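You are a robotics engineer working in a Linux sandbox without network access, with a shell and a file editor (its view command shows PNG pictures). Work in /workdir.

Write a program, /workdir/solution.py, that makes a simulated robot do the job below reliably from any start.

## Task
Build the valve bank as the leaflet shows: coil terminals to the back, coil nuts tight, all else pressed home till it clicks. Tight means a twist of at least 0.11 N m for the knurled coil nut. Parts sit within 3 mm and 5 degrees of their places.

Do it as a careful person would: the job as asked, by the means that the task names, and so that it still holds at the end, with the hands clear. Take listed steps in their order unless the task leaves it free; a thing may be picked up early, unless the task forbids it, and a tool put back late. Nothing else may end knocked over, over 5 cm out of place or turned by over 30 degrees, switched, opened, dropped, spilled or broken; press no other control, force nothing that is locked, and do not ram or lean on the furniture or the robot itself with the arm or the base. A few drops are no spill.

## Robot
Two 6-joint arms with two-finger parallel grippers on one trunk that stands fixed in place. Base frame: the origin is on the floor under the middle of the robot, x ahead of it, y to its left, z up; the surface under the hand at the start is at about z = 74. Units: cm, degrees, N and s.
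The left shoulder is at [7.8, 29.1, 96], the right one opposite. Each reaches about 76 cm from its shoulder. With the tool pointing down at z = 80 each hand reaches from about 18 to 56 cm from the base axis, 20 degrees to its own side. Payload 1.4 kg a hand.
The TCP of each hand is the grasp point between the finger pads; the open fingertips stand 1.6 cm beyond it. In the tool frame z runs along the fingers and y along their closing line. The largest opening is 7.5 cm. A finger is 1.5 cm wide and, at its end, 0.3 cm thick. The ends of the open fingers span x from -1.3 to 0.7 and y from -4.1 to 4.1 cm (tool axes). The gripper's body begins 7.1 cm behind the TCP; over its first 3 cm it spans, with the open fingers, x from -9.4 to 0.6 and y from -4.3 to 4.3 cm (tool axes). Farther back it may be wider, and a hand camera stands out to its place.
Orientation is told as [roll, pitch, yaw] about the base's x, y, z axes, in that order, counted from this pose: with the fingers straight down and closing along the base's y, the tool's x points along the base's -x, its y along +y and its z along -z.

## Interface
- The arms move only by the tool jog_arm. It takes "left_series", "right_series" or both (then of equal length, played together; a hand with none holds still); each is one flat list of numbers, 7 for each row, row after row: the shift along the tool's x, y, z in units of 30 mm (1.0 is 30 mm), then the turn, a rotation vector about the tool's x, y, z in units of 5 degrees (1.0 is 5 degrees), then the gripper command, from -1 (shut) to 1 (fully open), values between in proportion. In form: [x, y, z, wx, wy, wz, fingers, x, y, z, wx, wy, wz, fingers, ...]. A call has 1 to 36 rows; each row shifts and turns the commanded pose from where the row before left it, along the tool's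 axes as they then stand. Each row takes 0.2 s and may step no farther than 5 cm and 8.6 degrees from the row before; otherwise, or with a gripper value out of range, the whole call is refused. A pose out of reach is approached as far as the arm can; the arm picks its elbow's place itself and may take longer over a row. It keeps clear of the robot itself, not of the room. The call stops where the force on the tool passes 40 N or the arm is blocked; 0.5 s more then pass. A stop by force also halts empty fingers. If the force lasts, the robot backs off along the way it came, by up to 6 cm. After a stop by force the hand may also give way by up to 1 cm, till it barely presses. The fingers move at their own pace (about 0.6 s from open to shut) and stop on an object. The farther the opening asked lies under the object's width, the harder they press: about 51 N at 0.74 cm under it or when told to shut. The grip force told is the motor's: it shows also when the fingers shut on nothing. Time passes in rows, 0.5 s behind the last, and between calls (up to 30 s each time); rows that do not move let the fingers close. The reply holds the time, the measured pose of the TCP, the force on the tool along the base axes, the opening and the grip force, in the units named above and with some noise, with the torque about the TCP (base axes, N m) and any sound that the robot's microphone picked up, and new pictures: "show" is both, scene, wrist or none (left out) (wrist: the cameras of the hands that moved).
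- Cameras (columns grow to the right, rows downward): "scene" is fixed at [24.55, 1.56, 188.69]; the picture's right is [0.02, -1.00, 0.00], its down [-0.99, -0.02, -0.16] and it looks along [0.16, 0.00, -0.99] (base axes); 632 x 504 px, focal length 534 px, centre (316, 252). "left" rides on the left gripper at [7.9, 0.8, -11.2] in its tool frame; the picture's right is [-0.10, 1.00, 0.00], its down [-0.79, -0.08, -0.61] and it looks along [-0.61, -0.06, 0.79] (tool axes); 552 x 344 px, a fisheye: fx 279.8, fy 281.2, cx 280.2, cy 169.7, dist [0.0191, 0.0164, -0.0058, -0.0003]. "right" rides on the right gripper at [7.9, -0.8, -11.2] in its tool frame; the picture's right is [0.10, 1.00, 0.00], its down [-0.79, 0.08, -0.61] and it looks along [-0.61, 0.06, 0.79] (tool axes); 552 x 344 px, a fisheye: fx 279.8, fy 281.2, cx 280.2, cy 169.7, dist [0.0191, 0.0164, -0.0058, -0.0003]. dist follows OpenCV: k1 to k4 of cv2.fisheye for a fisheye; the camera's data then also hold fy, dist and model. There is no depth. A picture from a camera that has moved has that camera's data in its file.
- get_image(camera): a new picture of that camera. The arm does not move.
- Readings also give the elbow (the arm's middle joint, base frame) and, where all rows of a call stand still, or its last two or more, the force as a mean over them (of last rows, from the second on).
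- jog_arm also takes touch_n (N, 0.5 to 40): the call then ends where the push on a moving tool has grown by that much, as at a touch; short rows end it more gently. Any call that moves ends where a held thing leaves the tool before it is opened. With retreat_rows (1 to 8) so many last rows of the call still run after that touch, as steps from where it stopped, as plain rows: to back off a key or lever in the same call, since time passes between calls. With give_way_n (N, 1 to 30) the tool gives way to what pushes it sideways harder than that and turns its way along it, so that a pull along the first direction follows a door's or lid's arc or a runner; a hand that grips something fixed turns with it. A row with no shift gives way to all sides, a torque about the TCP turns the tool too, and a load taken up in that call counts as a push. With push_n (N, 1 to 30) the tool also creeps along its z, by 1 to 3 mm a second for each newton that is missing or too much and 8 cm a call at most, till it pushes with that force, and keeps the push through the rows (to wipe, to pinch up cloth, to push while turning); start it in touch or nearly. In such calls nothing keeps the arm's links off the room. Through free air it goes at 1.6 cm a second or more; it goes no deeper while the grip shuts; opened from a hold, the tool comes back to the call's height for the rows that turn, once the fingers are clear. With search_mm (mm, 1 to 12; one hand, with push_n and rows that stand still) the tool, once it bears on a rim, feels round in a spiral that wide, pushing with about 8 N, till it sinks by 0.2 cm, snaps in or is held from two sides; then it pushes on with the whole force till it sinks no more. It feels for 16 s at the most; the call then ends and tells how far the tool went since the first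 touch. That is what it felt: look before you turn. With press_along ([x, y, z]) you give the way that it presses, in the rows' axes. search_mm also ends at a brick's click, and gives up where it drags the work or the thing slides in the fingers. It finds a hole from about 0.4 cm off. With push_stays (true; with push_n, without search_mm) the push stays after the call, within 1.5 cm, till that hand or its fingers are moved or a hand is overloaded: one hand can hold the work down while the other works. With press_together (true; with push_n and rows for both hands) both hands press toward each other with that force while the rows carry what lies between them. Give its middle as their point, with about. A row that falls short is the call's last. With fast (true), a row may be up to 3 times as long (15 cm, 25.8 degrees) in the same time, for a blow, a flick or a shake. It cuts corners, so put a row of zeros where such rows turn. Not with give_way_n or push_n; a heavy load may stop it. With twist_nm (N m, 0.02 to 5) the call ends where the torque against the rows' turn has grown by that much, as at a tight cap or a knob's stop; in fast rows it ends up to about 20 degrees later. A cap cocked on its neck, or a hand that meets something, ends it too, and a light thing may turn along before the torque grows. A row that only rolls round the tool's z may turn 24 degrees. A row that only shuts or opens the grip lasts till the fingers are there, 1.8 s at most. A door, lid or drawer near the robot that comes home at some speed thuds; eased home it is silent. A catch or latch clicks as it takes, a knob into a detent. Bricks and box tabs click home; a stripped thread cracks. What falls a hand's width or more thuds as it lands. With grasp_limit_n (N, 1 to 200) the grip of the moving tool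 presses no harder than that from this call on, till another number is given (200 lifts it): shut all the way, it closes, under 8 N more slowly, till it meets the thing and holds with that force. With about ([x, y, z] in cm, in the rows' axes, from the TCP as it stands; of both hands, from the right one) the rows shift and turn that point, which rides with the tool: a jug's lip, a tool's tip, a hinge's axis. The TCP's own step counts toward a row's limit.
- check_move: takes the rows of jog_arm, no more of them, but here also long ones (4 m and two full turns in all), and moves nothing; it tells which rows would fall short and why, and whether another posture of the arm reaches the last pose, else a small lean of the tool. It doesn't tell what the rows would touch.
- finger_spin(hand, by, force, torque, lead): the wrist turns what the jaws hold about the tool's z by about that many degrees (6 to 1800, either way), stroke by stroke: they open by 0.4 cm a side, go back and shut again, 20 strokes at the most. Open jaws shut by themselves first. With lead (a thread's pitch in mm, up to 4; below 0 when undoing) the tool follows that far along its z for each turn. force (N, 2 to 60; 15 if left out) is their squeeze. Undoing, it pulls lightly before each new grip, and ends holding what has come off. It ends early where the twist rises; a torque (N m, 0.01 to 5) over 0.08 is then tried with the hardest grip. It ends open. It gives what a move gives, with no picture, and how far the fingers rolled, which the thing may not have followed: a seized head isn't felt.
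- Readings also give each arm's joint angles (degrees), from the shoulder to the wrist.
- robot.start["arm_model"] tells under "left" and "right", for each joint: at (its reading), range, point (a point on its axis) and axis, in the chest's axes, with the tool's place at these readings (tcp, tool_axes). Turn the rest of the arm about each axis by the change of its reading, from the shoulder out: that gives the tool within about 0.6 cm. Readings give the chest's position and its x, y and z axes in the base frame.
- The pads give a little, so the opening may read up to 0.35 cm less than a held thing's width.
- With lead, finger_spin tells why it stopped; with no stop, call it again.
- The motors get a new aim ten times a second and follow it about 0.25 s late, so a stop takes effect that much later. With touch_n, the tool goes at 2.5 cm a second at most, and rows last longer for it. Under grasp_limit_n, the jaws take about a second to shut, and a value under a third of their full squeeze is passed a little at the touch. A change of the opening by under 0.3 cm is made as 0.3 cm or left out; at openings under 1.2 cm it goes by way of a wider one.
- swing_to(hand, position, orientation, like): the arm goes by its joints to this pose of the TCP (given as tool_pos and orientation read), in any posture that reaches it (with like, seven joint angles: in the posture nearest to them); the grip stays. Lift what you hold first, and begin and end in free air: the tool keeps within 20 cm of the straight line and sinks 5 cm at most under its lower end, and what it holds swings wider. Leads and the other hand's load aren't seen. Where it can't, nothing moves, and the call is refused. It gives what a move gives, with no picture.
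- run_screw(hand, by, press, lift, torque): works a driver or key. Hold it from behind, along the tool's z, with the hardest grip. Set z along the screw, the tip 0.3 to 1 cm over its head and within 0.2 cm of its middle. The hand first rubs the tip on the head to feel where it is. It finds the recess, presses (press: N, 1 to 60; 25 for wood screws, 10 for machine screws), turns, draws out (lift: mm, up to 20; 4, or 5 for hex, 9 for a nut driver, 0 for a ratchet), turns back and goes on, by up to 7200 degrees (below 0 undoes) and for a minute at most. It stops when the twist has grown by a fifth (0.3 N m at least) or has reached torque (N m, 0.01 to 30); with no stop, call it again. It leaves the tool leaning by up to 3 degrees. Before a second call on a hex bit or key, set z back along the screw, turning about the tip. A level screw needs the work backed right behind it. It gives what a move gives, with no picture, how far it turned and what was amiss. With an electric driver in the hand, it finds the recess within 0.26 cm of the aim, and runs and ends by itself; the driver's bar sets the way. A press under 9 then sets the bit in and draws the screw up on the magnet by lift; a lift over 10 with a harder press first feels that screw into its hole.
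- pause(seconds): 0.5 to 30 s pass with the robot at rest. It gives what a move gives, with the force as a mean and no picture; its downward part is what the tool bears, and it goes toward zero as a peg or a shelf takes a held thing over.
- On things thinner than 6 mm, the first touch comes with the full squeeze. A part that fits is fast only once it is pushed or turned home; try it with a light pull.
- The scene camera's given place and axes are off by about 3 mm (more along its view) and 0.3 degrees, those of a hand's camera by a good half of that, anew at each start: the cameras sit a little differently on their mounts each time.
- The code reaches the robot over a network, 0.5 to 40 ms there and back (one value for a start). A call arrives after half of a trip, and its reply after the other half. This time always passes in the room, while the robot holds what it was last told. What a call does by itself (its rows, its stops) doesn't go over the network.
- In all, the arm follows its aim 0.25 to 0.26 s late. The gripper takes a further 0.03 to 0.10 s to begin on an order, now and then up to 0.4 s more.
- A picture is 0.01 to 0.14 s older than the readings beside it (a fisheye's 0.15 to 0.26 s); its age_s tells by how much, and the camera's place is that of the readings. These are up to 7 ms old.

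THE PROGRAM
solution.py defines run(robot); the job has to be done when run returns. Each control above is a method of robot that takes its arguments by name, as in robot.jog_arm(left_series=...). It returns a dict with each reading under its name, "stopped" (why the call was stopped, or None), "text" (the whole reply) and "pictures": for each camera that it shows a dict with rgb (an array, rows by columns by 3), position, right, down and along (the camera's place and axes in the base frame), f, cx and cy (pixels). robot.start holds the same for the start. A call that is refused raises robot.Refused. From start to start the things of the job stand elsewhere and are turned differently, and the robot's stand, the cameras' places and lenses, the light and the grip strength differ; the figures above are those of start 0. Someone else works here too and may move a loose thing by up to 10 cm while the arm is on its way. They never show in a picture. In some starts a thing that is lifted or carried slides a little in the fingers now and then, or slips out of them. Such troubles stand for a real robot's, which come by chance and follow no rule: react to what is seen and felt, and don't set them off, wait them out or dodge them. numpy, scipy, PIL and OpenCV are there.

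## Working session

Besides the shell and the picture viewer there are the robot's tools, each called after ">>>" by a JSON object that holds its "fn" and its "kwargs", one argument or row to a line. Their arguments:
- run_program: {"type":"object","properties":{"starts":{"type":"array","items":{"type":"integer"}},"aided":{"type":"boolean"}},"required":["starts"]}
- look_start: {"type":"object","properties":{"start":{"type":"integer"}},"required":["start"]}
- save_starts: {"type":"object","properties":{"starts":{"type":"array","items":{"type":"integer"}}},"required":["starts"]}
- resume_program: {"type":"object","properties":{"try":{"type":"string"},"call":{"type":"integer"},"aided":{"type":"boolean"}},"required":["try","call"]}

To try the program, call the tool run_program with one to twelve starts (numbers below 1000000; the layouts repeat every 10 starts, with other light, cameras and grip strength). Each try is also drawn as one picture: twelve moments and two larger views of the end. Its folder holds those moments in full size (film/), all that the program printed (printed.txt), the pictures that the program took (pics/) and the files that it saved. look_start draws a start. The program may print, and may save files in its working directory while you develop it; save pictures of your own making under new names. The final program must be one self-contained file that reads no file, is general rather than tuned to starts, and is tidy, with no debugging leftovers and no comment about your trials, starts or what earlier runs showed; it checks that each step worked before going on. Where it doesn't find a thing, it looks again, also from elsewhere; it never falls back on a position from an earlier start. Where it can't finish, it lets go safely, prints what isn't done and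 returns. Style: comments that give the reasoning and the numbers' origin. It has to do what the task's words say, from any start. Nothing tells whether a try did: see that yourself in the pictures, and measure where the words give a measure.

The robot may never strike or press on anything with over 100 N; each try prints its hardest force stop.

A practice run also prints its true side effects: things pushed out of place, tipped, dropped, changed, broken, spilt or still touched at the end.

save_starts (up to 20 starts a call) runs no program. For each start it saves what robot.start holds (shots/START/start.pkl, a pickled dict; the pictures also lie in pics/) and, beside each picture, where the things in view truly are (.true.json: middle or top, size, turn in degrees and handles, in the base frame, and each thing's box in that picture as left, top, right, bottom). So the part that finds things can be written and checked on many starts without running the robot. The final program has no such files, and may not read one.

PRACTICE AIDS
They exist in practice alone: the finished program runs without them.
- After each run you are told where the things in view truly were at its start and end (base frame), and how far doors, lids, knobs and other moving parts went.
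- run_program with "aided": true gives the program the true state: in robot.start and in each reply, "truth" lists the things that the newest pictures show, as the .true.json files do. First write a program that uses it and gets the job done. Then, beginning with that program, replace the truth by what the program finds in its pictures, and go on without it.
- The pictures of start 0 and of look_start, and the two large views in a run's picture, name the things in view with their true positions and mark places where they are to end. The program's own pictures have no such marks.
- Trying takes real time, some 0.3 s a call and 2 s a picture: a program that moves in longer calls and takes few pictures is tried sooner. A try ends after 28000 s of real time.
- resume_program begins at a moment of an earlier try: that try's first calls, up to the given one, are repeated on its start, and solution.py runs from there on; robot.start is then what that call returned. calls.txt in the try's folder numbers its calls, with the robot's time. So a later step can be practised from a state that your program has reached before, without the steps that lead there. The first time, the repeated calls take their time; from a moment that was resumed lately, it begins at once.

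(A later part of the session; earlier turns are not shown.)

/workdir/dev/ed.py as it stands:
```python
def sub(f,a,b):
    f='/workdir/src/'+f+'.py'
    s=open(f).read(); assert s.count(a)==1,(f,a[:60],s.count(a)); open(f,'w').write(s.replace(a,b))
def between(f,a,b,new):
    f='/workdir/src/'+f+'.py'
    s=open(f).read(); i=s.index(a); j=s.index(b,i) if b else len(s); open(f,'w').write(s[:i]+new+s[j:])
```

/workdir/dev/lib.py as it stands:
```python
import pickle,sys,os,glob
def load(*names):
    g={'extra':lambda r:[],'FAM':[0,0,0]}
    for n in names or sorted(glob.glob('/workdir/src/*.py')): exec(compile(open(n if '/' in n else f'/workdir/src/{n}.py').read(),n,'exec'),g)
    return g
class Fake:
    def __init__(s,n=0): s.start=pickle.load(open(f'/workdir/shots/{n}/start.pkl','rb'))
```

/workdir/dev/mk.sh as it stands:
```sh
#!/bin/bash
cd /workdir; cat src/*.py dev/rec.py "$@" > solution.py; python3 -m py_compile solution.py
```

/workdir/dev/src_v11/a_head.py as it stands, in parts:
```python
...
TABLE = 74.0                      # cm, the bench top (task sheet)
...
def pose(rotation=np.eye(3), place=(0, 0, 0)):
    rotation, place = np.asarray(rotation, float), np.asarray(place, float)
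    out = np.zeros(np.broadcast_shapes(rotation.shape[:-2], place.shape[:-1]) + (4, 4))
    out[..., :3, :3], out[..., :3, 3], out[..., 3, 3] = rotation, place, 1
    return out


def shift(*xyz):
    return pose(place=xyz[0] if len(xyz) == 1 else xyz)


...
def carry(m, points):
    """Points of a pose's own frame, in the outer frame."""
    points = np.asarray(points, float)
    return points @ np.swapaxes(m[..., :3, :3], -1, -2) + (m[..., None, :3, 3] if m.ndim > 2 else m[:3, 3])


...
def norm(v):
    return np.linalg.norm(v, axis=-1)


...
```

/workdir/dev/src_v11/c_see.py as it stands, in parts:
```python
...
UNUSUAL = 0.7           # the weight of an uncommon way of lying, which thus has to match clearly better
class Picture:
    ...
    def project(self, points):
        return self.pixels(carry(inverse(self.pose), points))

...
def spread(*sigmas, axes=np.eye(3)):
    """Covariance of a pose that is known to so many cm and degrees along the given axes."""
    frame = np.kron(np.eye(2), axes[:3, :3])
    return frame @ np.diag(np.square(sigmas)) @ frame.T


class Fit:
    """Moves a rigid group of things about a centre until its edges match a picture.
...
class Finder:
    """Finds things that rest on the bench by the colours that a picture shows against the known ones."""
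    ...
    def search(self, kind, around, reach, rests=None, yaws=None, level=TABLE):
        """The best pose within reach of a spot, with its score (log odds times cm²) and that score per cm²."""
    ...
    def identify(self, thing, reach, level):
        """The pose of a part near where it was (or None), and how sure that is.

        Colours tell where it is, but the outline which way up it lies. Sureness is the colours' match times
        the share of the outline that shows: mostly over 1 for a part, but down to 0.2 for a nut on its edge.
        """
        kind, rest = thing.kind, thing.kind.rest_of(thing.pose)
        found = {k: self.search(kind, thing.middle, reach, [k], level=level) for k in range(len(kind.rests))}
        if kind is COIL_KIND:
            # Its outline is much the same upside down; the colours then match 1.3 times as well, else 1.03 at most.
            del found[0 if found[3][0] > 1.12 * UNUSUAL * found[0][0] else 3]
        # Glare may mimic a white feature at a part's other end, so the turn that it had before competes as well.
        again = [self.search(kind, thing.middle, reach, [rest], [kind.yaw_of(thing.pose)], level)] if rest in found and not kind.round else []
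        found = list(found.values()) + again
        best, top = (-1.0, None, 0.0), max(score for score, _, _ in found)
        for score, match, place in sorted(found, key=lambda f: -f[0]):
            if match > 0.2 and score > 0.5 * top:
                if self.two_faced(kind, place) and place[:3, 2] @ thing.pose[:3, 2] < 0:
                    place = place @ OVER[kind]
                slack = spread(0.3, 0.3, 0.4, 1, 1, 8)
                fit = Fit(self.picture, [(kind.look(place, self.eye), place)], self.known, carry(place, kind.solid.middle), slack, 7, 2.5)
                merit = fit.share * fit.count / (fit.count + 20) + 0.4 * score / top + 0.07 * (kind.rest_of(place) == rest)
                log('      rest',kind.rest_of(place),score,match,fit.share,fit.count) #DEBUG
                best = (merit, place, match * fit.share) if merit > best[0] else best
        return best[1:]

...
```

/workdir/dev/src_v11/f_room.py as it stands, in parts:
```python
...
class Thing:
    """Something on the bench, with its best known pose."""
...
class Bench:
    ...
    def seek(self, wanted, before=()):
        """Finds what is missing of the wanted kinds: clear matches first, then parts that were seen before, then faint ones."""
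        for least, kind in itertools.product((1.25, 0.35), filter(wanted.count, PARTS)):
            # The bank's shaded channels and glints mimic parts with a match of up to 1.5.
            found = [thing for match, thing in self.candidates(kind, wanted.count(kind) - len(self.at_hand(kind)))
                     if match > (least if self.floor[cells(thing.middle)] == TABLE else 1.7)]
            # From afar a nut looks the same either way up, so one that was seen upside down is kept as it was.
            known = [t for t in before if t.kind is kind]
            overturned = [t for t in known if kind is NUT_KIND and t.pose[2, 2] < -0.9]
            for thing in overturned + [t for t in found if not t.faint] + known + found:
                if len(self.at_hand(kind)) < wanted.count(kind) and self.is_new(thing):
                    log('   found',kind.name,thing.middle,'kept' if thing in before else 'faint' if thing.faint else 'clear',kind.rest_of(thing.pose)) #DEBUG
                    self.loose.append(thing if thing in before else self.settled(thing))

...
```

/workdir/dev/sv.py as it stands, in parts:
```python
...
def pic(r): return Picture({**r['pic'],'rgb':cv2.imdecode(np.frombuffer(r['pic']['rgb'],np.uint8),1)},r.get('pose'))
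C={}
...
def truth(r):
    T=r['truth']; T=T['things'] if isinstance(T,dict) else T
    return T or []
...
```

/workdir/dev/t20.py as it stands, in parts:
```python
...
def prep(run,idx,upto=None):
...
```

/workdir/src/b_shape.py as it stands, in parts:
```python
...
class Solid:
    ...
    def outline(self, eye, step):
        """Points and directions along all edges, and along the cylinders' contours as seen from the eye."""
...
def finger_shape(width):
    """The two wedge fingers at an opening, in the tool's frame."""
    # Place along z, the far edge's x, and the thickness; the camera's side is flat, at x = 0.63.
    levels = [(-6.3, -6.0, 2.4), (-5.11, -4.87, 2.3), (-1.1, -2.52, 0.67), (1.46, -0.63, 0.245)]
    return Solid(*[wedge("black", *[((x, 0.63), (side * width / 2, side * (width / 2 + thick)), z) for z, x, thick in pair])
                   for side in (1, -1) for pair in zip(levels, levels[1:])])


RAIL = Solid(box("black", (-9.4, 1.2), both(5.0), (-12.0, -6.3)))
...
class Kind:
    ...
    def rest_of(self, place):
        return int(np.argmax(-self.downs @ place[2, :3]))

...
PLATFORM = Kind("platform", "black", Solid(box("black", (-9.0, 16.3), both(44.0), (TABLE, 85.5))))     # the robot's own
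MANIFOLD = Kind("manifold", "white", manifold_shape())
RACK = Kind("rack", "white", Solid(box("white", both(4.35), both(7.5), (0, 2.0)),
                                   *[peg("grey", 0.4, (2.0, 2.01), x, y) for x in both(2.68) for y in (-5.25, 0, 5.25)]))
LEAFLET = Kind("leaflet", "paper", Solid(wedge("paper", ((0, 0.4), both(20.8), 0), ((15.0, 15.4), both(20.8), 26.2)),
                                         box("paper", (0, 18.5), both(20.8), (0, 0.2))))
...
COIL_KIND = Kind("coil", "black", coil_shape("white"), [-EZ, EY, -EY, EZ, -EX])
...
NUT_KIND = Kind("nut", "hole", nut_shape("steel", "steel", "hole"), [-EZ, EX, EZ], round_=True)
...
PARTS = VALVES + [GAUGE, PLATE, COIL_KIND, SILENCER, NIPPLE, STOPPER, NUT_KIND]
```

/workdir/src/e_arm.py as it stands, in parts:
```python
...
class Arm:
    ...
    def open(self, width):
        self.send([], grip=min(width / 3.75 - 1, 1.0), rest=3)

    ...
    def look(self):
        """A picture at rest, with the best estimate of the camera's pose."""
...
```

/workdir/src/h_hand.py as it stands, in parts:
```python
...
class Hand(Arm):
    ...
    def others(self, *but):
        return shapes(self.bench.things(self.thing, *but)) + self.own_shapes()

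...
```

```bash
cd /workdir; sed -n 330,660p src/h_hand.py
```

```text
        kind, others = self.thing.kind, self.bench.things(self.thing)
        rests = np.vstack([alike(kind, rest) for rest in kind.rests])
        spots = shift(self.bench.free_spots(self.thing, 6))
        places = spots[:, None, None] @ spin(EZ, ROUND)[:, None] @ rests
        tools = places @ inverse(self.held)
        # Fingertips that stand out below the part leave it a little way to fall.
        fall = np.maximum(TABLE + 0.1 + np.abs(tools[..., 2, 1]) * (self.width / 2 + 1) - lowest_tip(tools), 0)
        tools[..., 2, 3] += fall
        prices = self.prices(Space(others, TABLE), tools, self.width, 0.7) + 10 * fall + 20 * np.abs(tools[..., 2, 1])
        prices += 8 * (np.arange(len(rests)) >= len(rests) * kind.usual / len(kind.rests))
        best = np.unravel_index(prices.argmin(), prices.shape)
        self.set_down(shift(0, 0, fall[best]) @ places[best], tools[best], 0.7)

    def drag_pose(self, space, thing, way):
        """The price and pose for moving a part along a way with the shut fingers, and how hard they are to bear down."""
        kind, heights, ahead, level = thing.kind, height_map([thing]), unit(way), underside(thing.kind, thing.pose)
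        centre, height = np.r_[CORNER + CELL * np.array(ndimage.center_of_mass(heights - TABLE)), level], heights.max() - level
        # The fingers come down behind the part, with their flat edge or either back toward it. Best they lean along
        # the way, as a rake does; leaning across it they get less far, since the wrist gives.
        leans, rolls = np.r_[-57.5:45:5, 45:58:2.5], DOWN @ spin(EZ, np.array([180.0, 90, 270]))
        beside = np.vstack([spin(EX, leans)[:, None] @ rolls, spin(EY, leans[leans > 0])[:, None] @ rolls]).reshape(-1, 4, 4)
        # The tips go down to the bench or, which needs less reach, only 0.45 cm below the part's far edge.
        beside, tips = np.tile(beside, (2, 1, 1)), np.repeat([0.1, height - 0.45], len(beside))
        dearer = 5 * np.abs(beside[:, 1, 2]) + 3 * (tips > 0.1)
        beside = spin(EZ, np.degrees(np.arctan2(ahead[1], ahead[0]))) @ beside
        beside[:, 2, 3] = level + tips - finger_points(beside, np.zeros(len(beside)), 0.0)[..., 2].min(axis=1)
        # Their middle line passes behind the part's middle, at half its height or 0.8 cm.
        along = (level + np.maximum(min(height / 2, 0.8), tips) - beside[:, 2, 3]) / beside[:, 2, 2]
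        beside[:, :2, 3] = centre[:2] - along[:, None] * beside[:, :2, 2]
        backs = shift(-np.outer(np.arange(1, 9, 0.2), ahead))[:, None] @ beside
        wider = widened(heights, 0.4)
        touch = [headroom(wider, finger_points(tools, np.zeros(len(tools)), 0.0)) < 0 for tools in backs]
        beside = backs[np.argmin(touch, axis=0), np.arange(len(beside))]
        # A drag by the top needs the least reach, but the tips often slip off, and a small part mostly tips over.
        atop = np.vstack([tip_poses(centre - min(0.35 * kind.solid.radius, 0.6) * ahead, roll) for roll in (0, 60, -60, 90, -90)])
        atop = atop.reshape(-1, 4, 4)
        atop[:, 2, 3] -= headroom(widened(heights, 0.2), finger_points(atop, np.zeros(len(atop)), 0.0))
        tools = np.vstack([beside, atop])
        prices = self.prices(space, np.array([raked(tools, way, share) for share in np.linspace(0, 1, 5)]), 0.0, 0.0).max(axis=0)
        prices += self.bench.shunned(tools) + np.r_[dearer, np.full(len(atop), 12 if kind is PLATE else 16 if kind.bold else 26)]
        return prices.min(), tools[prices.argmin()], 1.5 if prices.argmin() < len(beside) else 6.0

    def drag(self, thing, goal, way, force):
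        """Slides a part along a way with the shut fingertips, which bear down with so many N."""
        before = thing.middle
        self.hover(goal, 3.0, 1.5)
        self.see_loose(self.look(), thing, 0)
        goal = shift(thing.middle - before) @ goal
        self.shut()
        self.poise(goal, FINGERTIP, 1.0, 0.5, 0.15, 10)
        self.lower(self.tool[2, 3] - goal[2, 3] + 0.9, FINGERTIP)
        log('    drag',way,force,gap(goal,self.tool),self.reply[self.side+'_ft_force']) #DEBUG
        self.bench.failed.append(goal)
        self.follow(self.line(raked(self.true_pose(self.q), way)), 0.6, push=force, rest=2)
        log('    dragged',gap(goal,self.tool),self.reply[self.side+'_ft_force'],self.halted) #DEBUG
        self.relax()
        self.rise(3.0)

    # -- fitting

    def way_in(self, space, step):
        """The pose, and the gap to open by, at which the part as it is really held is best put on its seat."""
        seats, best = alike(step.kind, step.start), (np.inf, None, None)
        tools = seats @ inverse(self.held)
        # If the fingertips land up to 0.4 cm before the part is home, a push on its top does the rest.
        tools = shift(np.outer(np.clip(step.support + 0.1 - lowest_tip(tools), 0, 0.4), EZ)) @ tools
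        for gap_, extra_price in ((0.6, 0), (0.35, 3), (0.15, 8)):
            prices = self.prices(space, tools, self.width, gap_) + extra_price
            prices = np.minimum(swept(prices, step.run), prices + 20)
            if prices.min() < best[0]:
                best = prices.min(), seats[prices.argmin()], gap_
        if best[0] == np.inf:
            raise Snag("the part sits askew in the fingers")
        return best[1:]

    def offer(self, step, beyond):
        """Lines the part up just above its seat, or so many cm beyond it as the camera looks, and lowers it.

        Gives the seat as last seen and the gap to open by.
        """
        space = Space(self.bench.things(self.thing), step.support, step.lift)
        start, gap_ = self.way_in(space, step)
        entry = shift(0, 0, step.lift)
        hover = self.over(entry @ start @ inverse(self.held), self.held[:3, 3], 2.3)
        if norm(gap(self.tool, hover)[:3]) > 2.5 or norm(gap(self.tool, hover)[3:]) > 10:
            self.travel(hover)
        motion, sure = np.eye(4), False
        for k in range(6):
            picture, before = self.look(), self.held
            seen = self.see_seat(picture, step)
            motion = motion if seen is None else seen
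            sure = self.see_held(picture, spread(0.05, 0.05, 0.3, 2, 2, 2)) and (sure or seen is not None)
            if step.kind is NUT_KIND and not k and not self.see_collar(picture):
                raise Snag("the nut is upside down")
            if norm(gap(before, self.held) / [1, 1, 1, 15, 15, 15]) > 0.35:
                gap_ = self.way_in(space, step)[1]
            aside = shift(beyond * unit(np.cross(EZ, self.tool[:3, 1])))
            goal, tip = aside @ entry @ motion @ start @ inverse(self.held), self.held[:3, 3]
            if not self.poise(goal, tip, 0.65, 0.35, 0.07 if k < 2 else 0.1, 10 if step.kind.round else 0.8) and (sure or k):
                break
        if not sure:
            raise Snag("the part or its seat is not in sight")
        log('    entry',k,gap(entry@motion@start,self.tool@self.held)) #DEBUG
        self.lower(self.tool[2, 3] - goal[2, 3] + 1.2, tip)
        self.check_load()
        return motion @ step.seat, gap_

    def arc(self, axis, tool, angles):
        """Joint postures that swing a tool pose round a vertical axis, as far as the arm can follow."""
        path = self.joints_for(shift(axis) @ spin(EZ, angles) @ shift(-axis) @ tool)
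        return path[np.cumprod(self.room(path) > -1).astype(bool)]

    def twist(self, axis, angle, **options):
        """Turns what it grips clockwise, by the angle at most; tells how far it got."""
        before, path = self.tool, self.arc(axis, self.tool, np.linspace(0, -angle, int(abs(angle) / 7) + 2)[1:])
        # While the hand holds something fixed, a nearly straight elbow swings to and fro by degrees.
        path = path[np.cumprod(path[:, 2] > min(33, self.q[2] - 3)).astype(bool)]
        if len(path):
            self.follow(path, **options)
        return -gap(before, self.tool)[5]

    def catch(self, step, seat):
        """Starts a nut on its thread, which takes it within a quarter turn; a light pull then tells whether it has."""
        tip, space = self.held[:3, 3], Space(self.bench.things(self.thing), step.support)
        # The grip was chosen for 60 degrees; beyond that the hand turns only as far as it stays clear of the bank.
        tools = shift(seat[:3, 3]) @ spin(EZ, -np.arange(70.0, 101, 10)) @ shift(-seat[:3, 3]) @ self.tool
        more = np.cumprod(self.prices(space, tools, self.width, 0.15) < np.inf).sum()
        self.press(tip, (3, 5))
        self.twist(seat[:3, 3], 60 + 10 * more, push=4, rest=2)
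        self.relax()
        # A nut that has just caught stands 0.4 cm proud or more, whatever the loaded arm reads.
        before = max(carry(self.tool, tip)[2], seat[2, 3] + 0.4)
        self.send(self.paced([self.pressing(-3, tip)]), rest=1)
        log('      pull',self.q[2],carry(self.tool, tip)[2]-before,gap(seat,self.tool@self.held),self.reply[self.side+'_ft_force']) #DEBUG
        return carry(self.tool, tip)[2] - before < 0.45

    def enter(self, step, seat):
        """Presses a part into its seat, feeling round for it if need be; tells whether it is in."""
        def inside(least=np.clip(step.depth / 2 - 0.25, 0, 0.7)):
            self.check_load()
            return self.clicked() or step.depth - (self.tool @ self.held - seat)[2, 3] > least

        tip = self.held[:3, 3]
        self.press(tip, (4, 8))
        if not inside():
            self.send([], rest=6, push_n=8, search_mm=4, press_along=(-self.tool[2, :3]).tolist())
            log('      search',carry(self.tool,tip)-seat[:3,3],self.reply['time']) #DEBUG
        if inside() or step.depth == PIN:
            self.press(tip, (8, 12) if step.kind is COIL_KIND else (12, 16, 20, 24))
        if inside() and not self.clicked():
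            # The part may have slid up the fingers, or off the rim, rather than into its seat.
            self.relax()
            picture = self.look()
            motion = self.see_seat(picture, step)
            self.see_held(picture, spread(0.05, 0.05, 0.2, 2, 2, 2), (0.0, -0.5, -1.0))
            miss = gap(seat if motion is None else motion @ step.seat, self.tool @ self.held)[:2]
            log('      miss',miss,self.end_on()) #DEBUG
            if norm(miss) > (0.3 if self.end_on() else 0.8):
                return False
        # A valve that rides on its pins would fall over once it is let go.
        return inside(0.45) if step.depth == PIN else inside()

    def insert(self, step):
        """Puts the held part on its seat, lets go and draws back; tells whether it clicked."""
        thing, kind, self.heard = self.thing, step.kind, ""
        # One camera tells distance worst, so further tries are made nearer and farther. It is good to some 1.5 mm,
        # but to 3 mm only for a plug, which is held on its side; a plug's port also takes it from farther off.
        for beyond in np.array([0, -1, 1, -2, 2]) * (-0.22 if kind in PLUGS else 0.14):
            seat, gap_ = self.offer(step, beyond)
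            home = self.catch(step, seat) if kind is NUT_KIND else self.enter(step, seat)
            say('    pressed',step.name,home,self.clicked(),gap(seat, self.tool @ self.held)) #DEBUG
            if home:
                break
            self.relax()
            if kind is STOPPER and self.end_on():
                # The rim that it stands on tells how far it sticks out, which the camera cannot.
                self.held = self.held @ shift(0, 0, np.clip(step.depth - (self.tool @ self.held - seat)[2, 3], -0.8, 0.8))
            self.rise(2.0)
        else:
            raise Snag("the part does not find its seat")
        self.let_go(gap_)
        thing.pose, step.thing = step.seat, thing
        self.bench.loose.remove(thing)
        self.bench.built.append(thing)
        self.rise(np.clip(carry(step.start, kind.solid.middle * 2)[2] + 0.8 - lowest_tip(self.tool), 2.0, 3.5))
        return self.clicked() and kind is not NUT_KIND

    def tap_pose(self, step):
        """The price and pose for pushing a part home with the shut fingertips, and their point that bears on it."""
        top = (-0.2, 0, BODY) if step.kind in VALVES else (-1.15 * (step.kind is COIL_KIND), 0, 2 * step.kind.solid.middle[2])
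        spot = carry(step.seat, top)
        tools = tip_poses(spot + 0.1 * EZ).reshape(-1, 4, 4)
        # Leaning fingers bear with their lower edge, which goes on the part's middle.
        leans = np.degrees(np.arcsin(-tools[:, 2, 0]))
        edges = FINGERTIP * EZ + np.outer(np.clip(leans / 15, -0.45, 0.45), EX)
        tools[:, :2, 3] += (spot - carry(tools, edges[:, None])[:, 0])[:, :2]
        # At a lean of 10 degrees the tips are right under the wrist, so the push is straightest and can be hardest.
        prices = self.prices(Space(self.bench.things(), spot[2]), tools, 0.0, 0.0) + np.abs(leans - 10) / 5 + self.bench.shunned(tools)
        return prices.min(), tools[prices.argmin()], edges[prices.argmin()]

    def tap(self, step):
        """Pushes a part that stands proud home; tells whether it clicked."""
        (_, tool, edge), self.heard = self.tap_pose(step), ""
        say('    tap',self.side,_,'lean',np.degrees(np.arcsin(-tool[2,0])),'yaw',np.degrees(np.arctan2(-tool[0,1],tool[1,1]))) #DEBUG
        self.travel(self.over(tool, edge, 3.5), 2.5)
        motion = self.see_seat(self.look(), step)
        goal = shift(0, 0, min(step.depth, 1.0)) @ (tool if motion is None else motion @ tool)
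        self.shut()
        if self.width < 0.3:
            self.poise(goal, edge, 0.7, 0.5, 0.1, 10)
            self.lower(self.tool[2, 3] - goal[2, 3] + 1.5, edge)
        # Fingers that have caught something, or have landed far too high, would only knock the part over.
        if self.width < 0.3 and self.tool[2, 3] - goal[2, 3] < 1.0:
            self.press(edge, (5,))
            log('      tapped',self.tool[2,3]-goal[2,3]+min(step.depth,1.0)) #DEBUG
            # Tips that get 0.8 cm below the seated part's top have met nothing.
            if self.tool[2, 3] - goal[2, 3] + min(step.depth, 1.0) < -0.8:
                step.empty += 1
            else:
                self.press(edge, (10, 15) if step.kind is COIL_KIND else (10, 15, 20, 24, 28))
        else:
            self.open(2.5)
        self.relax()
        self.rise(3.0)
        self.open(4.5)
        self.bench.failed += [tool] * (not self.clicked())
        return self.clicked()

    def stroke_pose(self, step):
        """The price, starting pose and angle of the best stroke that turns a nut."""
        # The fingertips stay 0.35 cm above the coil, which leaves them 0.85 cm of the nut.
        tools = tip_poses(step.seat[:3, 3] + 0.35 * EZ)
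        # Leaning fingers end in a corner. The nut's axis goes through the middle of the pads 0.4 cm above that.
        leans = np.maximum(np.arcsin(-tools[..., 2, 0]), 0)
        middles = FINGERTIP * EZ + np.multiply.outer(0.58 - 0.4 * np.cos(2 * leans) / np.cos(leans), EX)
        tools[..., :2, 3] += (step.seat[:3, 3] - carry(tools, middles[..., None, :])[..., 0, :])[..., :2]
        prices = self.prices(Space(self.bench.things(step.thing), step.support), tools, 2.05, 0.9)
        prices = np.array([swept(prices, count) + 60 / count for count in range(2, 12)]) + self.bench.shunned(tools)
        count, lean, yaw = np.unravel_index(prices.argmin(), prices.shape)
        return prices.min(), tools[lean, yaw], 15.0 * (count + 2)

    def square(self, nut):
        """Turns the coil under a nut straight, by gripping its flanks."""
        coil = nut.hosts[1]
        tools = coil.seat @ tip_poses(1.1 * EZ)[:, [0, len(ROUND) // 2]]
        prices = self.prices(Space(self.bench.things(coil.thing, nut.thing), coil.seat[2, 3]), tools, 2.14, 0.7)
        if prices.min() < 12:
            tool = tools[np.unravel_index(prices.argmin(), prices.shape)]
            self.travel(self.over(tool, FINGERTIP, 3.5), 3.7)
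            for height in (2.0, 0.0):
                motion = self.see_seat(self.look(), nut)
                goal = tool if motion is None else shift(carry(motion, coil.seat[:3, 3]) - coil.seat[:3, 3]) @ tool
                self.poise(goal, FINGERTIP, height, 0.35, 0.12, 0.7)
            self.shut(25)
            log('    squared',prices.min(),gap(goal,self.tool),self.width) #DEBUG
            self.relax()
            self.open(3.7)
            self.rise(3.5)

    def slacken(self, axis, start):
        """Undoes a tight nut by 40 degrees, which frees the coil under it."""
        self.follow(self.arc(axis, self.over(start, FINGERTIP, 0.6), np.linspace(0, -40, 7)))
        self.poise(shift(axis + 0.08 * EZ) @ spin(EZ, -40) @ shift(-axis) @ start, FINGERTIP, 0, 0.2, 0.16, 10)
        self.shut()
        self.twist(axis, -40)
        log('    slackened',gap(start,self.tool),self.width,self.halted) #DEBUG
        self.relax()
        self.open(3.8)

    def tighten(self, step, high):
        """Runs a nut down stroke by stroke and pulls it tight.

        Even a few N against the tube lever its valve over. So each grip is lined up with care and kept light,
        until the nut is nearly down; from then on a stroke ends at a twist well above the 0.11 N m asked.
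        """
        _, start, span = self.stroke_pose(step)
        say('    stroke',_,span,np.degrees(np.arcsin(-start[2,0])),np.degrees(np.arctan2(-start[0,1],start[1,1]))) #DEBUG
        self.travel(self.over(start, FINGERTIP, 2.0), 3.8)
        motion, misses, stops, squared = np.eye(4), 0, 0, 0
        for _ in range(int(3600 / span) + 15):
            step.thing.pose, picture = shift(0, 0, high) @ step.seat, self.look()
            seen = self.see_seat(picture, step)
            motion = motion if seen is None else seen
            axis = carry(motion, step.seat[:3, 3])
            goal = shift(axis - step.seat[:3, 3] + max(high - 0.25, 0) * EZ) @ start
            # The coil creeps round by up to 2 degrees a stroke, and the camera tells some 0.8 of its turn.
            if high < 0.2: log('    twist',self.see_twist(picture, step.hosts[1], motion),[x[2] for x in truths(self.reply,step.hosts[1].thing.middle,1.5) if 'plug-on' in x[0]]) #DEBUG
            if stops and not squared and FORCE(self, step): self.slacken(axis, goal); self.square(step); self.travel(self.over(start, FINGERTIP, 2.0), 3.8); stops, squared = 0, 1; continue #DEBUG
            if high < 0.2 and squared < 4 and abs(self.see_twist(picture, step.hosts[1], motion) - 0.2) > 2.3 + 0.4 * stops:
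                if stops:
                    self.slacken(axis, goal)
                self.square(step)
                self.travel(self.over(start, FINGERTIP, 2.0), 3.8)
                stops, squared = 0, squared + 1
                continue
            self.poise(shift(0, 0, 0.08) @ goal, FINGERTIP, 0, 0.2, 0.16, 10)
            turned, last, self.heard = 0.0, high < 0.02, ""
            e0=gap(goal,self.tool) #DEBUG
            if -0.2 < self.tool[2, 3] - goal[2, 3] < 0.4 and norm(gap(self.tool, goal)[:2]) < 0.5:
                self.shut(200 if last else 12)
            if 1.7 < self.width < 2.2:
                w0=self.width #DEBUG
                turned = self.twist(axis, span, push=1.5, **({"twist_nm": 0.25} if last else {}))
                stops = stops + 1 if "torque" in self.halted and (turned < 15 or not stops) else int("torque" in self.halted)
                high = max(high - turned / 360 * PITCH * (self.width > 1.7), 0)
            # Fingers that slip off the nut lever the valve over, so that is not tried again.
            misses = 3 if self.width < 1.7 else (misses + 1) * (self.width > 2.2)
            log('    stroke',round(high,2),e0[:3],'turned',turned,'z',self.tool[2,3]-goal[2,3],self.width,stops,self.heard,[x[1:] for x in truths(self.reply,axis,2) if 'nut' in x[0]]) #DEBUG
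            self.relax()
            self.open(3.8)
            if stops >= 2 or misses >= 3 or "pop" in self.heard:
                break
            # The open fingers go back a little higher, so that they clear the coil.
            back = np.linspace(-turned, 0, int(abs(turned) / 7) + 2)
            self.follow(self.arc(axis, self.over(goal, FINGERTIP, 0.6), back))
        step.thing.pose = step.seat
        self.rise(2.0)
        if stops < 2:
            self.bench.failed.append(start)
            step.hosts[0].done = False
            raise Snag("the nut does not come tight")
```

```bash
cd /workdir/dev; cat c5.py; echo ------; cat sv.py; echo -----; cat t20.py; echo ----; cat t21.py; echo ----; cat rec.py; ls ../runs 2>/dev/null | tail -8; ls .. 
```

```text
from sv import *
D=pickle.load(open('/tmp/coils.pkl','rb')); K={k.name:k for k in PARTS+[MANIFOLD,RACK,LEAFLET,PLATFORM]}
if 'old' in sys.argv: G['COIL_UPRIGHT']=COIL_KIND.solid
res=[]
for o in D:
    r=o['r']; P=pic(r); known=[(K[n].solid,p) for n,p in o['M']]+[(finger_shape(r['width']),r['tool']),(RAIL,r['tool'])]
    F=Finder(P,known,lambda p:(p[...,0]>18)&(p[...,0]<83)); out=[]
    for dy in (6,186):
        t=Thing(COIL_KIND,shift(*o['mid'][:2],TABLE)@spin(EZ,o['yaw']+dy)@COIL_KIND.rests[0]); OUT.clear()
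        place,sure=F.identify(t,2.0,TABLE); k=COIL_KIND.rest_of(place); e=(COIL_KIND.yaw_of(place)-o['yaw']+180)%360-180
        if k!=3*(o['tilt']>90) or abs(e)>25 or o['tilt']>90: print(o['name'],dy,k,round(e),[np.round(x[1:],2).tolist() for x in OUT])
        out.append(sure)
    res.append(out[0])
print(np.percentile(res,[0,5,25,50]).round(2).tolist())
------
# offline surveys: sv.py RUN_startN:idx ...
from lib import *
import re,time
G=load(); OUT=[]; G['log']=lambda *a:OUT.append(a); globals().update(G)
np.set_printoptions(precision=1,suppress=True,linewidth=200)
def pic(r): return Picture({**r['pic'],'rgb':cv2.imdecode(np.frombuffer(r['pic']['rgb'],np.uint8),1)},r.get('pose'))
C={}
def state(run,idx):
    d=glob.glob('/workdir/runs/'+run+'*')[0]
    if d not in C: R=pickle.load(open(d+'/rec.pkl','rb')); C[d]=R,Bench(pic(R[0]))
    R,B=C[d]; steps=leaflet_steps(); B.built=[]; B.loose=[]; B.mirages=[]
    for s in steps: s.locate(B.manifold.pose)
    for l in open(d+'/log.txt'):
        if l.startswith(f'    look {idx} '): break
        m=re.match(r'    pressed (.*) True (True|False)',l)
        if m:
            s=next(s for s in steps if s.name==m[1])
            if not s.thing: s.thing=Thing(s.kind,s.seat); B.built.append(s.thing)
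    return R,B,steps
def truth(r):
    T=r['truth']; T=T['things'] if isinstance(T,dict) else T
    return T or []
if __name__=='__main__':
  for a in sys.argv[1:]:
    run,idx=a.split(':'); R,B,steps=state(run,int(idx)); OUT.clear(); t0=time.time()
    B.survey(pic(R[int(idx)]),[s.kind for s in steps if not s.thing])
    print(a,round(time.time()-t0,1),' | '.join(f"{o[1][:6]} {o[2]} {o[3]} r{o[4]}" for o in OUT if 'found' in o[0] and (os.environ.get('A') or o[1]=='nut')))
-----
# tilt tests on recorded pictures
from sv import *
from d1 import setup
G['say']=lambda *a,**k:OUT.append(a)
G['truths']=lambda *a:[]
def prep(run,idx,upto=None):
    d=glob.glob('/workdir/runs/'+run+'*')[0]
    if d not in C: C[d]=setup(run,idx)
    J,B,hands,R=C[d]; r=R[idx]; h=hands[r['side']=='right']
    B.built=[];B.loose=[]
    for s in J.steps: s.thing=None
    for l in open(d+'/log.txt'):
        if l.startswith(f'    look {idx} '): break
        m=re.match(r'    pressed (.*) True (True|False)',l)
        if m:
            s=next(s for s in J.steps if s.name==m[1])
            if not s.thing: s.thing=Thing(s.kind,s.seat); B.built.append(s.thing)
    h.q,h.aim,h.errors,h.width=r['q'],r['aim'],r['errors'].copy(),r['width']
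    h.base=h.base+(r['tool'][:3,3]-h.tool[:3,3])
    h.mount=moved(inverse(h.tool)@r['pose'],-h.errors[18:24])
    h.doubt=np.diag((h.spread*np.r_[np.full(24,0.08),np.ones(6)])**2)
    return J,h,pic(r)
if __name__=='__main__':
  for d in sorted(glob.glob('/workdir/runs/038_*')):
    run=os.path.basename(d)[:13]; R=pickle.load(open(d+'/rec.pkl','rb')); ids=[i for i,r in enumerate(R) if r['tag']=='inspect'][:4]; del R
    out=[]
        J,h,P=prep(run,i); v=J.steps[k]; things=[s.thing for s in J.steps if s.thing and v in (s,*s.hosts)]
        t0=time.time(); a=h.see_tilt(P,v,things); out.append(f"{OUT[-1][2]:.2f}/{a:.1f}")
    print(run,out,round(time.time()-t0,1),flush=True)
    if '1001' in run:
        for i in range(205,216):
            if C[d][3][i]['side']=='scene': continue
            J,h,P=prep(run,i)
            v=J.steps[3]; things=[s.thing for s in J.steps if s.thing and v in (s,*s.hosts)]
            a=h.see_tilt(P,v,things); sh=OUT[-1][2]; J,h,P=prep(run,i); v=J.steps[3]
            print('   ',i,C[d][3][i]['tag'],round(sh,2),round(a,1),h.see_fitted(P,v),flush=True)
    C.clear()
----
from t20 import *
run='039_start2007'
R=pickle.load(open(glob.glob('/workdir/runs/'+run+'*')[0]+'/rec.pkl','rb'))
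for i in (240,241,242,243,245,246,247,253,254,255,256):
    J,h,P=prep(run,i); OUT.clear()
    t=Thing(GAUGE,shift(*([41.26,-31.31] if i<244 else [38.0,-30.6]),TABLE)@GAUGE.rests[0 if i<244 else 3]); J.bench.loose=[t]
    ok=h.sight(P,t,True)
    print(i,ok,t.middle,GAUGE.rest_of(t.pose),[(o[1],round(o[2]),round(o[3],2),round(o[4],2)) for o in OUT if 'rest' in o[0]])
J,h,P=prep(run,243); B=J.bench; OUT.clear()
arms=[]
for a in J.hands: a.q=PARK*[a.outward,1,1,1,1,1]; arms+=a.silhouette()
B.survey(pic(R[244]),arms,[GAUGE,NIPPLE]); print([o for o in OUT if 'found' in o[0]])
----

import pickle, time, os, sys
np.set_printoptions(precision=2,suppress=True,linewidth=200)
REC=[]; LAGS=[]
TAG=['']
LOGF=[None]
def log(*a):
    if LOGF[0] is None: LOGF[0]=open('log.txt','w',buffering=1)
    print(*[round(float(x),2) if isinstance(x,(float,np.floating)) else x for x in a],file=LOGF[0])
def say(*a,quiet=True):
    log(*a)
    if not quiet: print(*[round(float(x),2) if isinstance(x,(float,np.floating)) else x for x in a])
def small(p): return {**p,'rgb':cv2.imencode('.jpg',p['rgb'],[1,97,cv2.IMWRITE_JPEG_SAMPLING_FACTOR,cv2.IMWRITE_JPEG_SAMPLING_FACTOR_444])[1].tobytes()}
def dump():
    pickle.dump([{**r,'fits':[dict(pixels=f.edges.pixels.astype('f4'),matched=f.matched.astype('f2'),share=f.share) for f in r.get('fits',[]) if hasattr(f,'edges')]} for r in REC],open('rec.pkl','wb'))
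    pickle.dump(LAGS,open('lags.pkl','wb'))
def extra(reply):
    return [l for l in reply['text'].split('\n') if not l.startswith(('time','left_','right_','chest','left j','right j','stops so far'))]
def truths(reply,near,r=2.5):
    T=reply.get('truth'); T=T['things'] if isinstance(T,dict) else T
    return [(x['name'],x['centre'],x['yaw'],x['tilt']) for x in T or [] if norm(np.array(x['centre'])-near)<r]
T0=time.time()


def SKIP(step): return time.time()-T0>4500


def FORCE(hand, step): return False
039_start2009
039_start2011
040_start100
040_start103
040_start105
040_start106
040_start107
040_start109
__pycache__
dev
pics
runs
shots
solution.py
src
start0
v
```

```bash
cd /workdir/dev; cat > t22.py <<'E'
from t20 import *
data=[]
for d in sorted(glob.glob('/workdir/runs/040_*')):
    run=os.path.basename(d); R=pickle.load(open(d+'/rec.pkl','rb'))
    for i,r in enumerate(R):
        if r['side']=='scene' or 'coil' not in r['tag'] or r['tag'].split()[0] not in('pick','confirm'): continue
        if r['width']<7: continue
        cs=[x for x in truth(r) if 'plug-on' in x['name'] and x['centre'][2]<76.5]
        if not cs: continue
        P=pic(r)
        c=min(cs,key=lambda x:np.linalg.norm(P.project(np.array(x['centre']))-[276,200]))
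        if np.linalg.norm(P.project(np.array(c['centre']))-[276,200])>130: continue
        if not c['tilt']>150: continue
        J,h,P=prep(run,i)
        t=Thing(COIL_KIND,shift(*c['centre'][:2],TABLE)@COIL_KIND.rests[0]); J.bench.loose=[t]
        F=Finder(P,h.others(t),J.bench.covers)
        f={k:F.search(COIL_KIND,t.middle,2.0,[k]) for k in range(5)}
        sh={}
        for k,(s,m,p) in f.items():
            fit=Fit(P,[(COIL_KIND.look(p,F.eye),p)],F.known,carry(p,COIL_KIND.solid.middle),spread(0.3,0.3,0.4,1,1,8),7,2.5); sh[k]=fit.share
        print(run,i,r['tag'],np.round(c['centre'],1),c['yaw'],c['tilt'],'ratio',[round(f[k][0]/(UNUSUAL if k else 1)/f[0][0],2) for k in range(5)],'share',[round(sh[k],2) for k in range(5)],P.project(np.array(c['centre'])),flush=True)
    C.clear()
E
timeout 500 python3 t22.py
```

```text
040_start103 32 confirm coil [41.1  9.2 75.3] -177.0 180 ratio [np.float64(1.0), np.float64(1.32), np.float64(1.37), np.float64(1.35), np.float64(0.39)] share [np.float32(0.48), np.float32(0.35), np.float32(0.38), np.float32(0.53), np.float32(0.31)] [283.7 224. ]
040_start103 33 confirm coil [41.1  9.2 75.3] -177.0 180 ratio [np.float64(1.0), np.float64(0.88), np.float64(0.86), np.float64(1.1), np.float64(0.52)] share [np.float32(0.45), np.float32(0.34), np.float32(0.26), np.float32(0.62), np.float32(0.31)] [288.6 128.1]
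040_start103 63 pick coil [41.1  9.2 75.3] -177.0 180 ratio [np.float64(1.0), np.float64(0.91), np.float64(0.94), np.float64(1.18), np.float64(0.24)] share [np.float32(0.48), np.float32(0.34), np.float32(0.27), np.float32(0.53), np.float32(0.16)] [279.9  71.7]
040_start103 67 pick coil [35.4 10.  75.3] 165.0 180 ratio [np.float64(1.0), np.float64(1.08), np.float64(1.1), np.float64(1.22), np.float64(-0.08)] share [np.float32(0.3), np.float32(0.2), np.float32(0.29), np.float32(0.51), np.float32(0.3)] [271.2  71.7]
040_start106 30 confirm coil [ 36.3 -19.2  75.3] 64.0 180 ratio [np.float64(1.0), np.float64(0.86), np.float64(0.86), np.float64(1.13), np.float64(0.39)] share [np.float32(0.44), np.float32(0.38), np.float32(0.41), np.float32(0.77), np.float32(0.41)] [271.1 126.3]
040_start106 66 pick coil [ 36.3 -19.2  75.3] 64.0 180 ratio [np.float64(1.0), np.float64(0.86), np.float64(0.86), np.float64(1.02), np.float64(0.42)] share [np.float32(0.62), np.float32(0.39), np.float32(0.43), np.float32(0.85), np.float32(0.28)] [220.8 198.7]
040_start106 74 pick coil [ 36.3 -19.2  75.3] 64.0 180 ratio [np.float64(1.0), np.float64(0.77), np.float64(0.85), np.float64(1.15), np.float64(0.53)] share [np.float32(0.59), np.float32(0.24), np.float32(0.32), np.float32(0.78), np.float32(0.53)] [269.7 119.1]
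```

```bash
cd /workdir/dev; cat > c6.py <<'E'
from sv import *
D=pickle.load(open('/tmp/coils.pkl','rb')); K={k.name:k for k in PARTS+[MANIFOLD,RACK,LEAFLET,PLATFORM]}
print(len(D)); rows=[]
for o in D:
    r=o['r']; P=pic(r); known=[(K[n].solid,p) for n,p in o['M']]+[(finger_shape(r['width']),r['tool']),(RAIL,r['tool'])]
    F=Finder(P,known,lambda p:(p[...,0]>18)&(p[...,0]<83))
    f={k:F.search(COIL_KIND,np.array(o['mid']),2.0,[k]) for k in (0,3)}
    sh={k:Fit(P,[(COIL_KIND.look(p,F.eye),p)],F.known,carry(p,COIL_KIND.solid.middle),spread(0.3,0.3,0.4,1,1,8),7,2.5).share for k,(s,m,p) in f.items()}
    rows.append((o['tilt']>90,f[3][0]/UNUSUAL/f[0][0],sh[3]-sh[0]))
rows=np.array(rows,float); np.set_printoptions(precision=2)
up=rows[rows[:,0]==0]; print(np.percentile(up[:,1:],[0,50,90,99,100],axis=0)); s=np.sort(up[:,1]+up[:,2]); print(s[-12:]); print(rows[rows[:,0]==1])
E
time timeout 500 python3 c6.py
```

```text
162
[[ 0.65 -0.44]
 [ 0.86 -0.03]
 [ 0.9   0.07]
 [ 0.99  0.14]
 [ 1.    0.17]]
[0.93 0.94 0.95 0.96 0.96 0.97 0.98 0.98 0.99 0.99 1.03 1.04]
[[1.   1.17 0.39]
 [1.   1.26 0.36]]
real	0m31.077s
user	0m30.921s
sys	0m0.182s
```

```bash
cd /workdir; grep -n "== dropped\|gauge" runs/040_start103/log.txt | head -30 | cut -c1-400; echo; grep -n "== dropped\|gauge" runs/040_start106/log.txt | head -30 | cut -c1-400; cat dev/e50.py
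```

```text
6:   found gauge [ 50.22 -49.3   76.09] clear 0
43:   found gauge [ 50.22 -49.3   76.09] clear 0
78:===== stock [('blue valve', [46.0, 24.7], 0), ('green valve', [60.9, 50.8], 1), ('yellow valve', [33.2, -9.6], 1), ('orange valve', [30.4, 33.0], 1), ('gauge', [50.3, -49.2], 0), ('plate', [54.5, 35.8], 0), ('coil', [61.6, 27.1], 0), ('coil', [57.9, 9.6], 0), ('coil', [47.7, 37.8], 0), ('coil', [43.6, 31.0], 0), ('silencer', [51.5, -21.1], 0), ('silencer', [27.5, -33.4], 0), ('nipple', [71.3, -
79:== dropping gauge [ 50.28 -49.23  76.09]
80:   pick gauge R [ 50.28 -49.23  76.09] lean 10.0 yaw -105.0 w 3.9 $ 0.0 16.23 False False
81:    look 10 pick gauge 132.4
84:      find gauge [ 0.28  0.28 -0.  ] 0
86:   pick gauge R [ 50.39 -49.18  76.09] lean 10.0 yaw -102.9 w 3.9 $ 0.0 16.23 False False
87:    look 11 pick gauge 136.7
96:    grasp gauge width 3.88 3.9 52.1 [-0.09 -0.04 -0.15 -0.67  0.46  0.07]
97:    look 12 pick gauge 144.6
218:   found gauge [ 28.   -18.2   76.09] kept 0
236:    look 29 confirm gauge 388.2
237:    look 30 confirm gauge 397.4
238:   confirm gauge [ 28.   -18.2   76.09] False
239:== dropped gauge [ 28.   -18.2   76.09] rest 0 0 yaw -45.0 False []
250:== dropped plate [35.15  3.17 75.1 ] rest 0 2 yaw 110.1 True [('blanking plate', [35.3, 3.4, 75.1], -149.0, 90)]
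260:== dropped coil [29.92 -5.59 75.27] rest 0 0 yaw 36.56 True [('push-in gauge', [30.4, -6.6, 76.0], -150.0, 90)]
270:== dropped coil [40.27  9.34 75.26] rest 0 0 yaw 91.5 True [('plug-on coil', [41.1, 9.2, 75.3], -177.0, 180)]
279:== dropped coil [43.79 35.17 75.27] rest 0 0 yaw -83.14 True [('plug-on coil', [44.3, 35.4, 75.3], 8.0, 180)]
291:== dropped green valve [29.97 41.71 77.8 ] rest 1 4 yaw 142.43 True [('green bank valve', [30.4, 42.3, 77.8], 54.0, 90)]
1053:===== gauge 1488.5 1163.3 901
1067:   found gauge [ 77.64 -54.86  75.51] faint 1
1068:    look 120 confirm gauge 1513.5
1069:    look 121 confirm gauge 1518.9
1070:    look 122 confirm gauge 1526.7
1071:   confirm gauge [ 77.64 -54.86  75.51] False
1072:    look 123 hunt gauge 1532.6
1073:   seen gauge False 0.0
1074:    look 124 hunt gauge 1536.4

6:   found gauge [ 33.61 -41.49  76.09] clear 0
43:   found gauge [ 33.61 -41.49  76.09] clear 0
58:===== stock [('blue valve', [37.1, 2.3], 0), ('green valve', [40.5, 28.4], 1), ('yellow valve', [62.7, -3.5], 1), ('orange valve', [42.2, 16.7], 0), ('gauge', [33.7, -41.4], 0), ('plate', [59.6, 30.2], 0), ('coil', [55.9, 23.3], 0), ('coil', [64.9, 6.5], 0), ('coil', [48.3, 7.6], 0), ('coil', [65.7, 23.0], 0), ('silencer', [61.4, -31.9], 0), ('silencer', [44.5, -44.9], 0), ('nipple', [61.1, -17
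59:== dropping gauge [ 33.75 -41.42  76.09]
60:   pick gauge R [ 33.75 -41.42  76.09] lean -0.0 yaw -0.0 w 3.9 $ 0.11 15.23 False False
61:    look 7 pick gauge 108.9
64:      find gauge [ 0.28  0.   -0.  ] 0
66:   pick gauge R [ 33.7  -41.5   76.09] lean 0.0 yaw -1.03 w 3.9 $ 0.11 15.23 False False
67:    look 8 pick gauge 113.0
76:    grasp gauge width 3.83 3.9 60.1 [ 0.01 -0.    0.06  0.09 -0.2   0.07]
77:    look 9 pick gauge 121.2
204:   found gauge [ 31.   -35.57  76.09] kept 0
222:    look 26 confirm gauge 384.4
225:    look 27 confirm gauge 402.4
226:   confirm gauge [ 31.   -35.57  76.09] False
227:== dropped gauge [ 31.   -35.57  76.09] rest 0 0 yaw 0.0 False []
235:== dropped plate [37.01 13.92 74.9 ] rest 0 0 yaw 137.51 True [('blanking plate', [37.3, 13.6, 74.9], 47.0, 0)]
244:== dropped coil [32.54 -8.88 75.26] rest 0 0 yaw -48.12 True [('plug-on coil', [32.8, -9.3, 75.3], -138.0, 0)]
253:== dropped coil [ 35.96 -18.73  75.27] rest 0 3 yaw -27.84 True [('plug-on coil', [36.3, -19.2, 75.3], 64.0, 180)]
282:== dropped coil [ 50.67 -39.92  75.26] rest 0 0 yaw -179.26 False [('push-in gauge', [50.9, -40.4, 76.0], 127.0, 90)]
290:== dropped green valve [32.54  9.37 75.1 ] rest 2 2 yaw 62.88 True [('green bank valve', [32.9, 9.1, 75.1], -27.0, 90)]
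1198:===== gauge 859.4 1572.6 1013
1212:    look 124 hunt gauge 1600.0
1214:   seen gauge [45.44 -2.2  79.11] 0.08
1215:    look 125 hunt gauge 1612.8
1216:   seen gauge False 0.0
1217:   seen gauge False 0.0
1218:    look 126 hunt gauge 1633.6
1220:   seen gauge [45.86 -0.74 79.55] 0.1
1224:   seen gauge [44.95 -0.1  76.09] 0.06

KEEP=('blue valve','green valve','plate','coil on the blue valve','coil on the green valve','nut on the blue valve','gauge','nipple')
def SKIP(step): return step.name not in KEEP or time.time()-T0>1900
def FORCE(hand, step): return True
_work, _set_down, RNG = Job.work, Hand.set_down, []
def _drop(self, place, tool, gap_):
    thing=self.thing; space=Space(self.bench.things(thing),TABLE)
    rot=turn(RNG[0].normal(size=(600,3))*45); mid=carry(place,thing.kind.solid.middle)
    goals=pose(rot,mid+[0,0,5.5])@shift(-mid)@place@inverse(self.held)
    tilt=np.degrees(np.arccos(rot[:,2,2]))
    goal=goals[np.argmin(self.prices(space,goals,self.width,1.5)+np.abs(tilt-RNG[0].uniform(60,110))/5)]
    self.travel(goal); self.let_go(1.5); thing.pose=place; self.send([],rest=5)
def _scramble(self):
    if not RNG:
        RNG.append(np.random.default_rng(int(abs(self.bench.manifold.middle[0]*1000))))
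        Hand.set_down=_drop; kinds=((GAUGE,1),(PLATE,1),(COIL_KIND,3),(VALVES[1],1))
        for kind,n in kinds:
            for thing in sorted(self.bench.at_hand(kind),key=lambda t:t.middle[0])[:n]:
                say('== dropping',kind.name,thing.middle)
                if thing in self.bench.loose: self.attempt('drop',1,lambda:self.fetch(thing,self.step_for(kind),aside=True))
        Hand.set_down=_set_down; self.unsure=True
        def stock(kind,n):
            self.make_sure(kind,sum(s.kind is kind for s in self.steps))
            for thing in sorted(self.bench.at_hand(kind),key=lambda t:t.middle[0])[:n]:
                before=kind.rest_of(thing.pose); ok=self.confirm(thing)
                h=min(self.hands,key=lambda h:-h.reply['time'])
                say('== dropped',kind.name,thing.middle,'rest',before,kind.rest_of(thing.pose),'yaw',kind.yaw_of(thing.pose),ok,truths(h.reply,thing.middle,2.5))
        for kind,n in kinds: self.attempt('stock',1,lambda:stock(kind,n))
        dump()
    _work(self)
Job.work=_scramble
```

```bash
cd /workdir; cp -r src dev/src_v12; PYTHONPATH=dev python3 - <<'E'
from ed import *
sub('c_see','''        kind, rest = thing.kind, thing.kind.rest_of(thing.pose)
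        found = {k: self.search(kind, thing.middle, reach, [k], level=level) for k in range(len(kind.rests))}
        if kind is COIL_KIND:
            # Its outline is much the same upside down; the colours then match 1.3 times as well, else 1.03 at most.
            del found[0 if found[3][0] > 1.12 * UNUSUAL * found[0][0] else 3]
''','''        def outline(place):
            slack = spread(0.3, 0.3, 0.4, 1, 1, 8)
            return Fit(self.picture, [(kind.look(place, self.eye), place)], self.known, carry(place, kind.solid.middle), slack, 7, 2.5)

        kind, rest = thing.kind, thing.kind.rest_of(thing.pose)
        found = {k: self.search(kind, thing.middle, reach, [k], level=level) for k in range(len(kind.rests))}
        if kind is COIL_KIND:
            # Upside down it looks much the same. The ratio of the two colour scores plus the gain in outline
            # then comes to 1.2 or more, and else to 1.05 at most.
            gain = found[3][0] / UNUSUAL / max(found[0][0], 0.1) + outline(found[3][2]).share - outline(found[0][2]).share
            del found[0 if gain > 1.13 else 3]
''')
sub('c_see','''                slack = spread(0.3, 0.3, 0.4, 1, 1, 8)
                fit = Fit(self.picture, [(kind.look(place, self.eye), place)], self.known, carry(place, kind.solid.middle), slack, 7, 2.5)
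                merit''','''                fit = outline(place)
                merit''')
sub('f_room','''            # From afar a nut looks the same either way up, so one that was seen upside down is kept as it was.
            known = [t for t in before if t.kind is kind]
            overturned = [t for t in known if kind is NUT_KIND and t.pose[2, 2] < -0.9]''','''            # From afar a nut or a coil looks the same either way up, so one that was seen upside down is kept as it was.
            known = [t for t in before if t.kind is kind]
            overturned = [t for t in known if kind in (NUT_KIND, COIL_KIND) and t.pose[2, 2] < -0.9]''')
E
dev/mk.sh; grep -n "survey" runs/040_start103/log.txt | head; grep -n "survey" runs/040_start106/log.txt | head; grep -n "survey" runs/039_start2007/log.txt | tail -12; cat dev/s11.py; cat dev/lib.py | head -40
```

```text
1:    look 0 survey
213:    look 28 survey
1054:    look 119 survey
1166:    look 154 survey
1266:    look 189 survey
1370:    look 224 survey
1483:    look 259 survey
1585:    look 294 survey
1690:    look 329 survey
1:    look 0 survey
199:    look 25 survey
319:    look 37 survey
812:    look 92 survey
1199:    look 123 survey
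1299:    look 138 survey
1319:    look 142 survey
1398:    look 169 survey
1418:    look 173 survey
1502:    look 200 survey
2783:    look 348 survey
2896:    look 382 survey
3058:    look 422 survey
3060:    look 423 survey
3213:    look 460 survey
3215:    look 461 survey
3361:    look 497 survey
3518:    look 514 survey
3723:    look 559 survey
3864:    look 595 survey
4016:    look 631 survey
4197:    look 670 survey
# surveys of start shots / runs with arms masked
from sv import *
def check(name,n,P,arms):
    OUT.clear(); t0=time.time()
    try: B=Bench(P,arms)
    except Snag as e: print(name,'FAIL',e); return
    steps=leaflet_steps(); B.survey(P,arms,[s.kind for s in steps])
    ref=pickle.load(open(f'/workdir/dev/lay{n%10}.pkl','rb')); off=B.manifold.pose[:3,3]-ref[0][1][:3,3]
    K={k.name:k for k in GRIPS}; miss=[]; refs=[Thing(K[a],m) for a,m in ref if a in K]
    for t in refs:
        e=min([norm((u.middle-off-t.middle)[:2]) for u in B.at_hand(t.kind)],default=99)
        if e>1.6: miss.append(f"{t.kind.name} {t.middle[:2].round()}")
    F=[o for o in OUT if 'found' in o[0] and o[1]!='rack']; good=[];bad=[]
    for o in F:
        e=min(norm((o[2]-off-t.middle)[:2]) for t in refs if t.kind.name==o[1])
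        (good if e<1.6 else bad).append((o[3],o[1],o[2][:2].round()))
    good.sort(key=lambda g:g[0])
    lf=[m for a,m in ref if a=='leaflet']; le=(B.fixed[1].pose[:2,3]-off[:2]-lf[0][:2,3]) if lf else None
    rk=[m for a,m in ref if a=='rack']; re_=[t.pose[:2,3]-off[:2]-rk[0][:2,3] for t in B.fixed if t.kind is RACK]
    print(name,'off',off[:2],'leaf',le,'rack',re_,'miss',miss,'phantom',[(b[0],b[1],b[2]) for b in bad],'faint',sum(g[0]=='faint' for g in good),round(time.time()-t0),flush=True)
    return B
if __name__=='__main__':
  for a in sys.argv[1:]:
    if a.isdigit():
        n=int(a); F=Fake(n); arms=[s for side in ('left','right') for s in Arm(F,side).silhouette()]
        check(a,n,Picture(F.start['pictures']['scene']),arms)
    else:
      for d in sorted(glob.glob('/workdir/runs/'+a+'*/rec.pkl')):
        R=pickle.load(open(d,'rb')); n=int(d.split('/')[-2].split('start')[1]); F=Fake(0); arms=[]
        for side in ('left','right'):
            A=Arm(F,side); A.q=PARK*[A.outward,1,1,1,1,1]; arms+=A.silhouette()
        check(d.split('/')[-2],n,pic(R[0]),arms)
import pickle,sys,os,glob
def load(*names):
    g={'extra':lambda r:[],'FAM':[0,0,0]}
    for n in names or sorted(glob.glob('/workdir/src/*.py')): exec(compile(open(n if '/' in n else f'/workdir/src/{n}.py').read(),n,'exec'),g)
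    return g
class Fake:
    def __init__(s,n=0): s.start=pickle.load(open(f'/workdir/shots/{n}/start.pkl','rb'))
```

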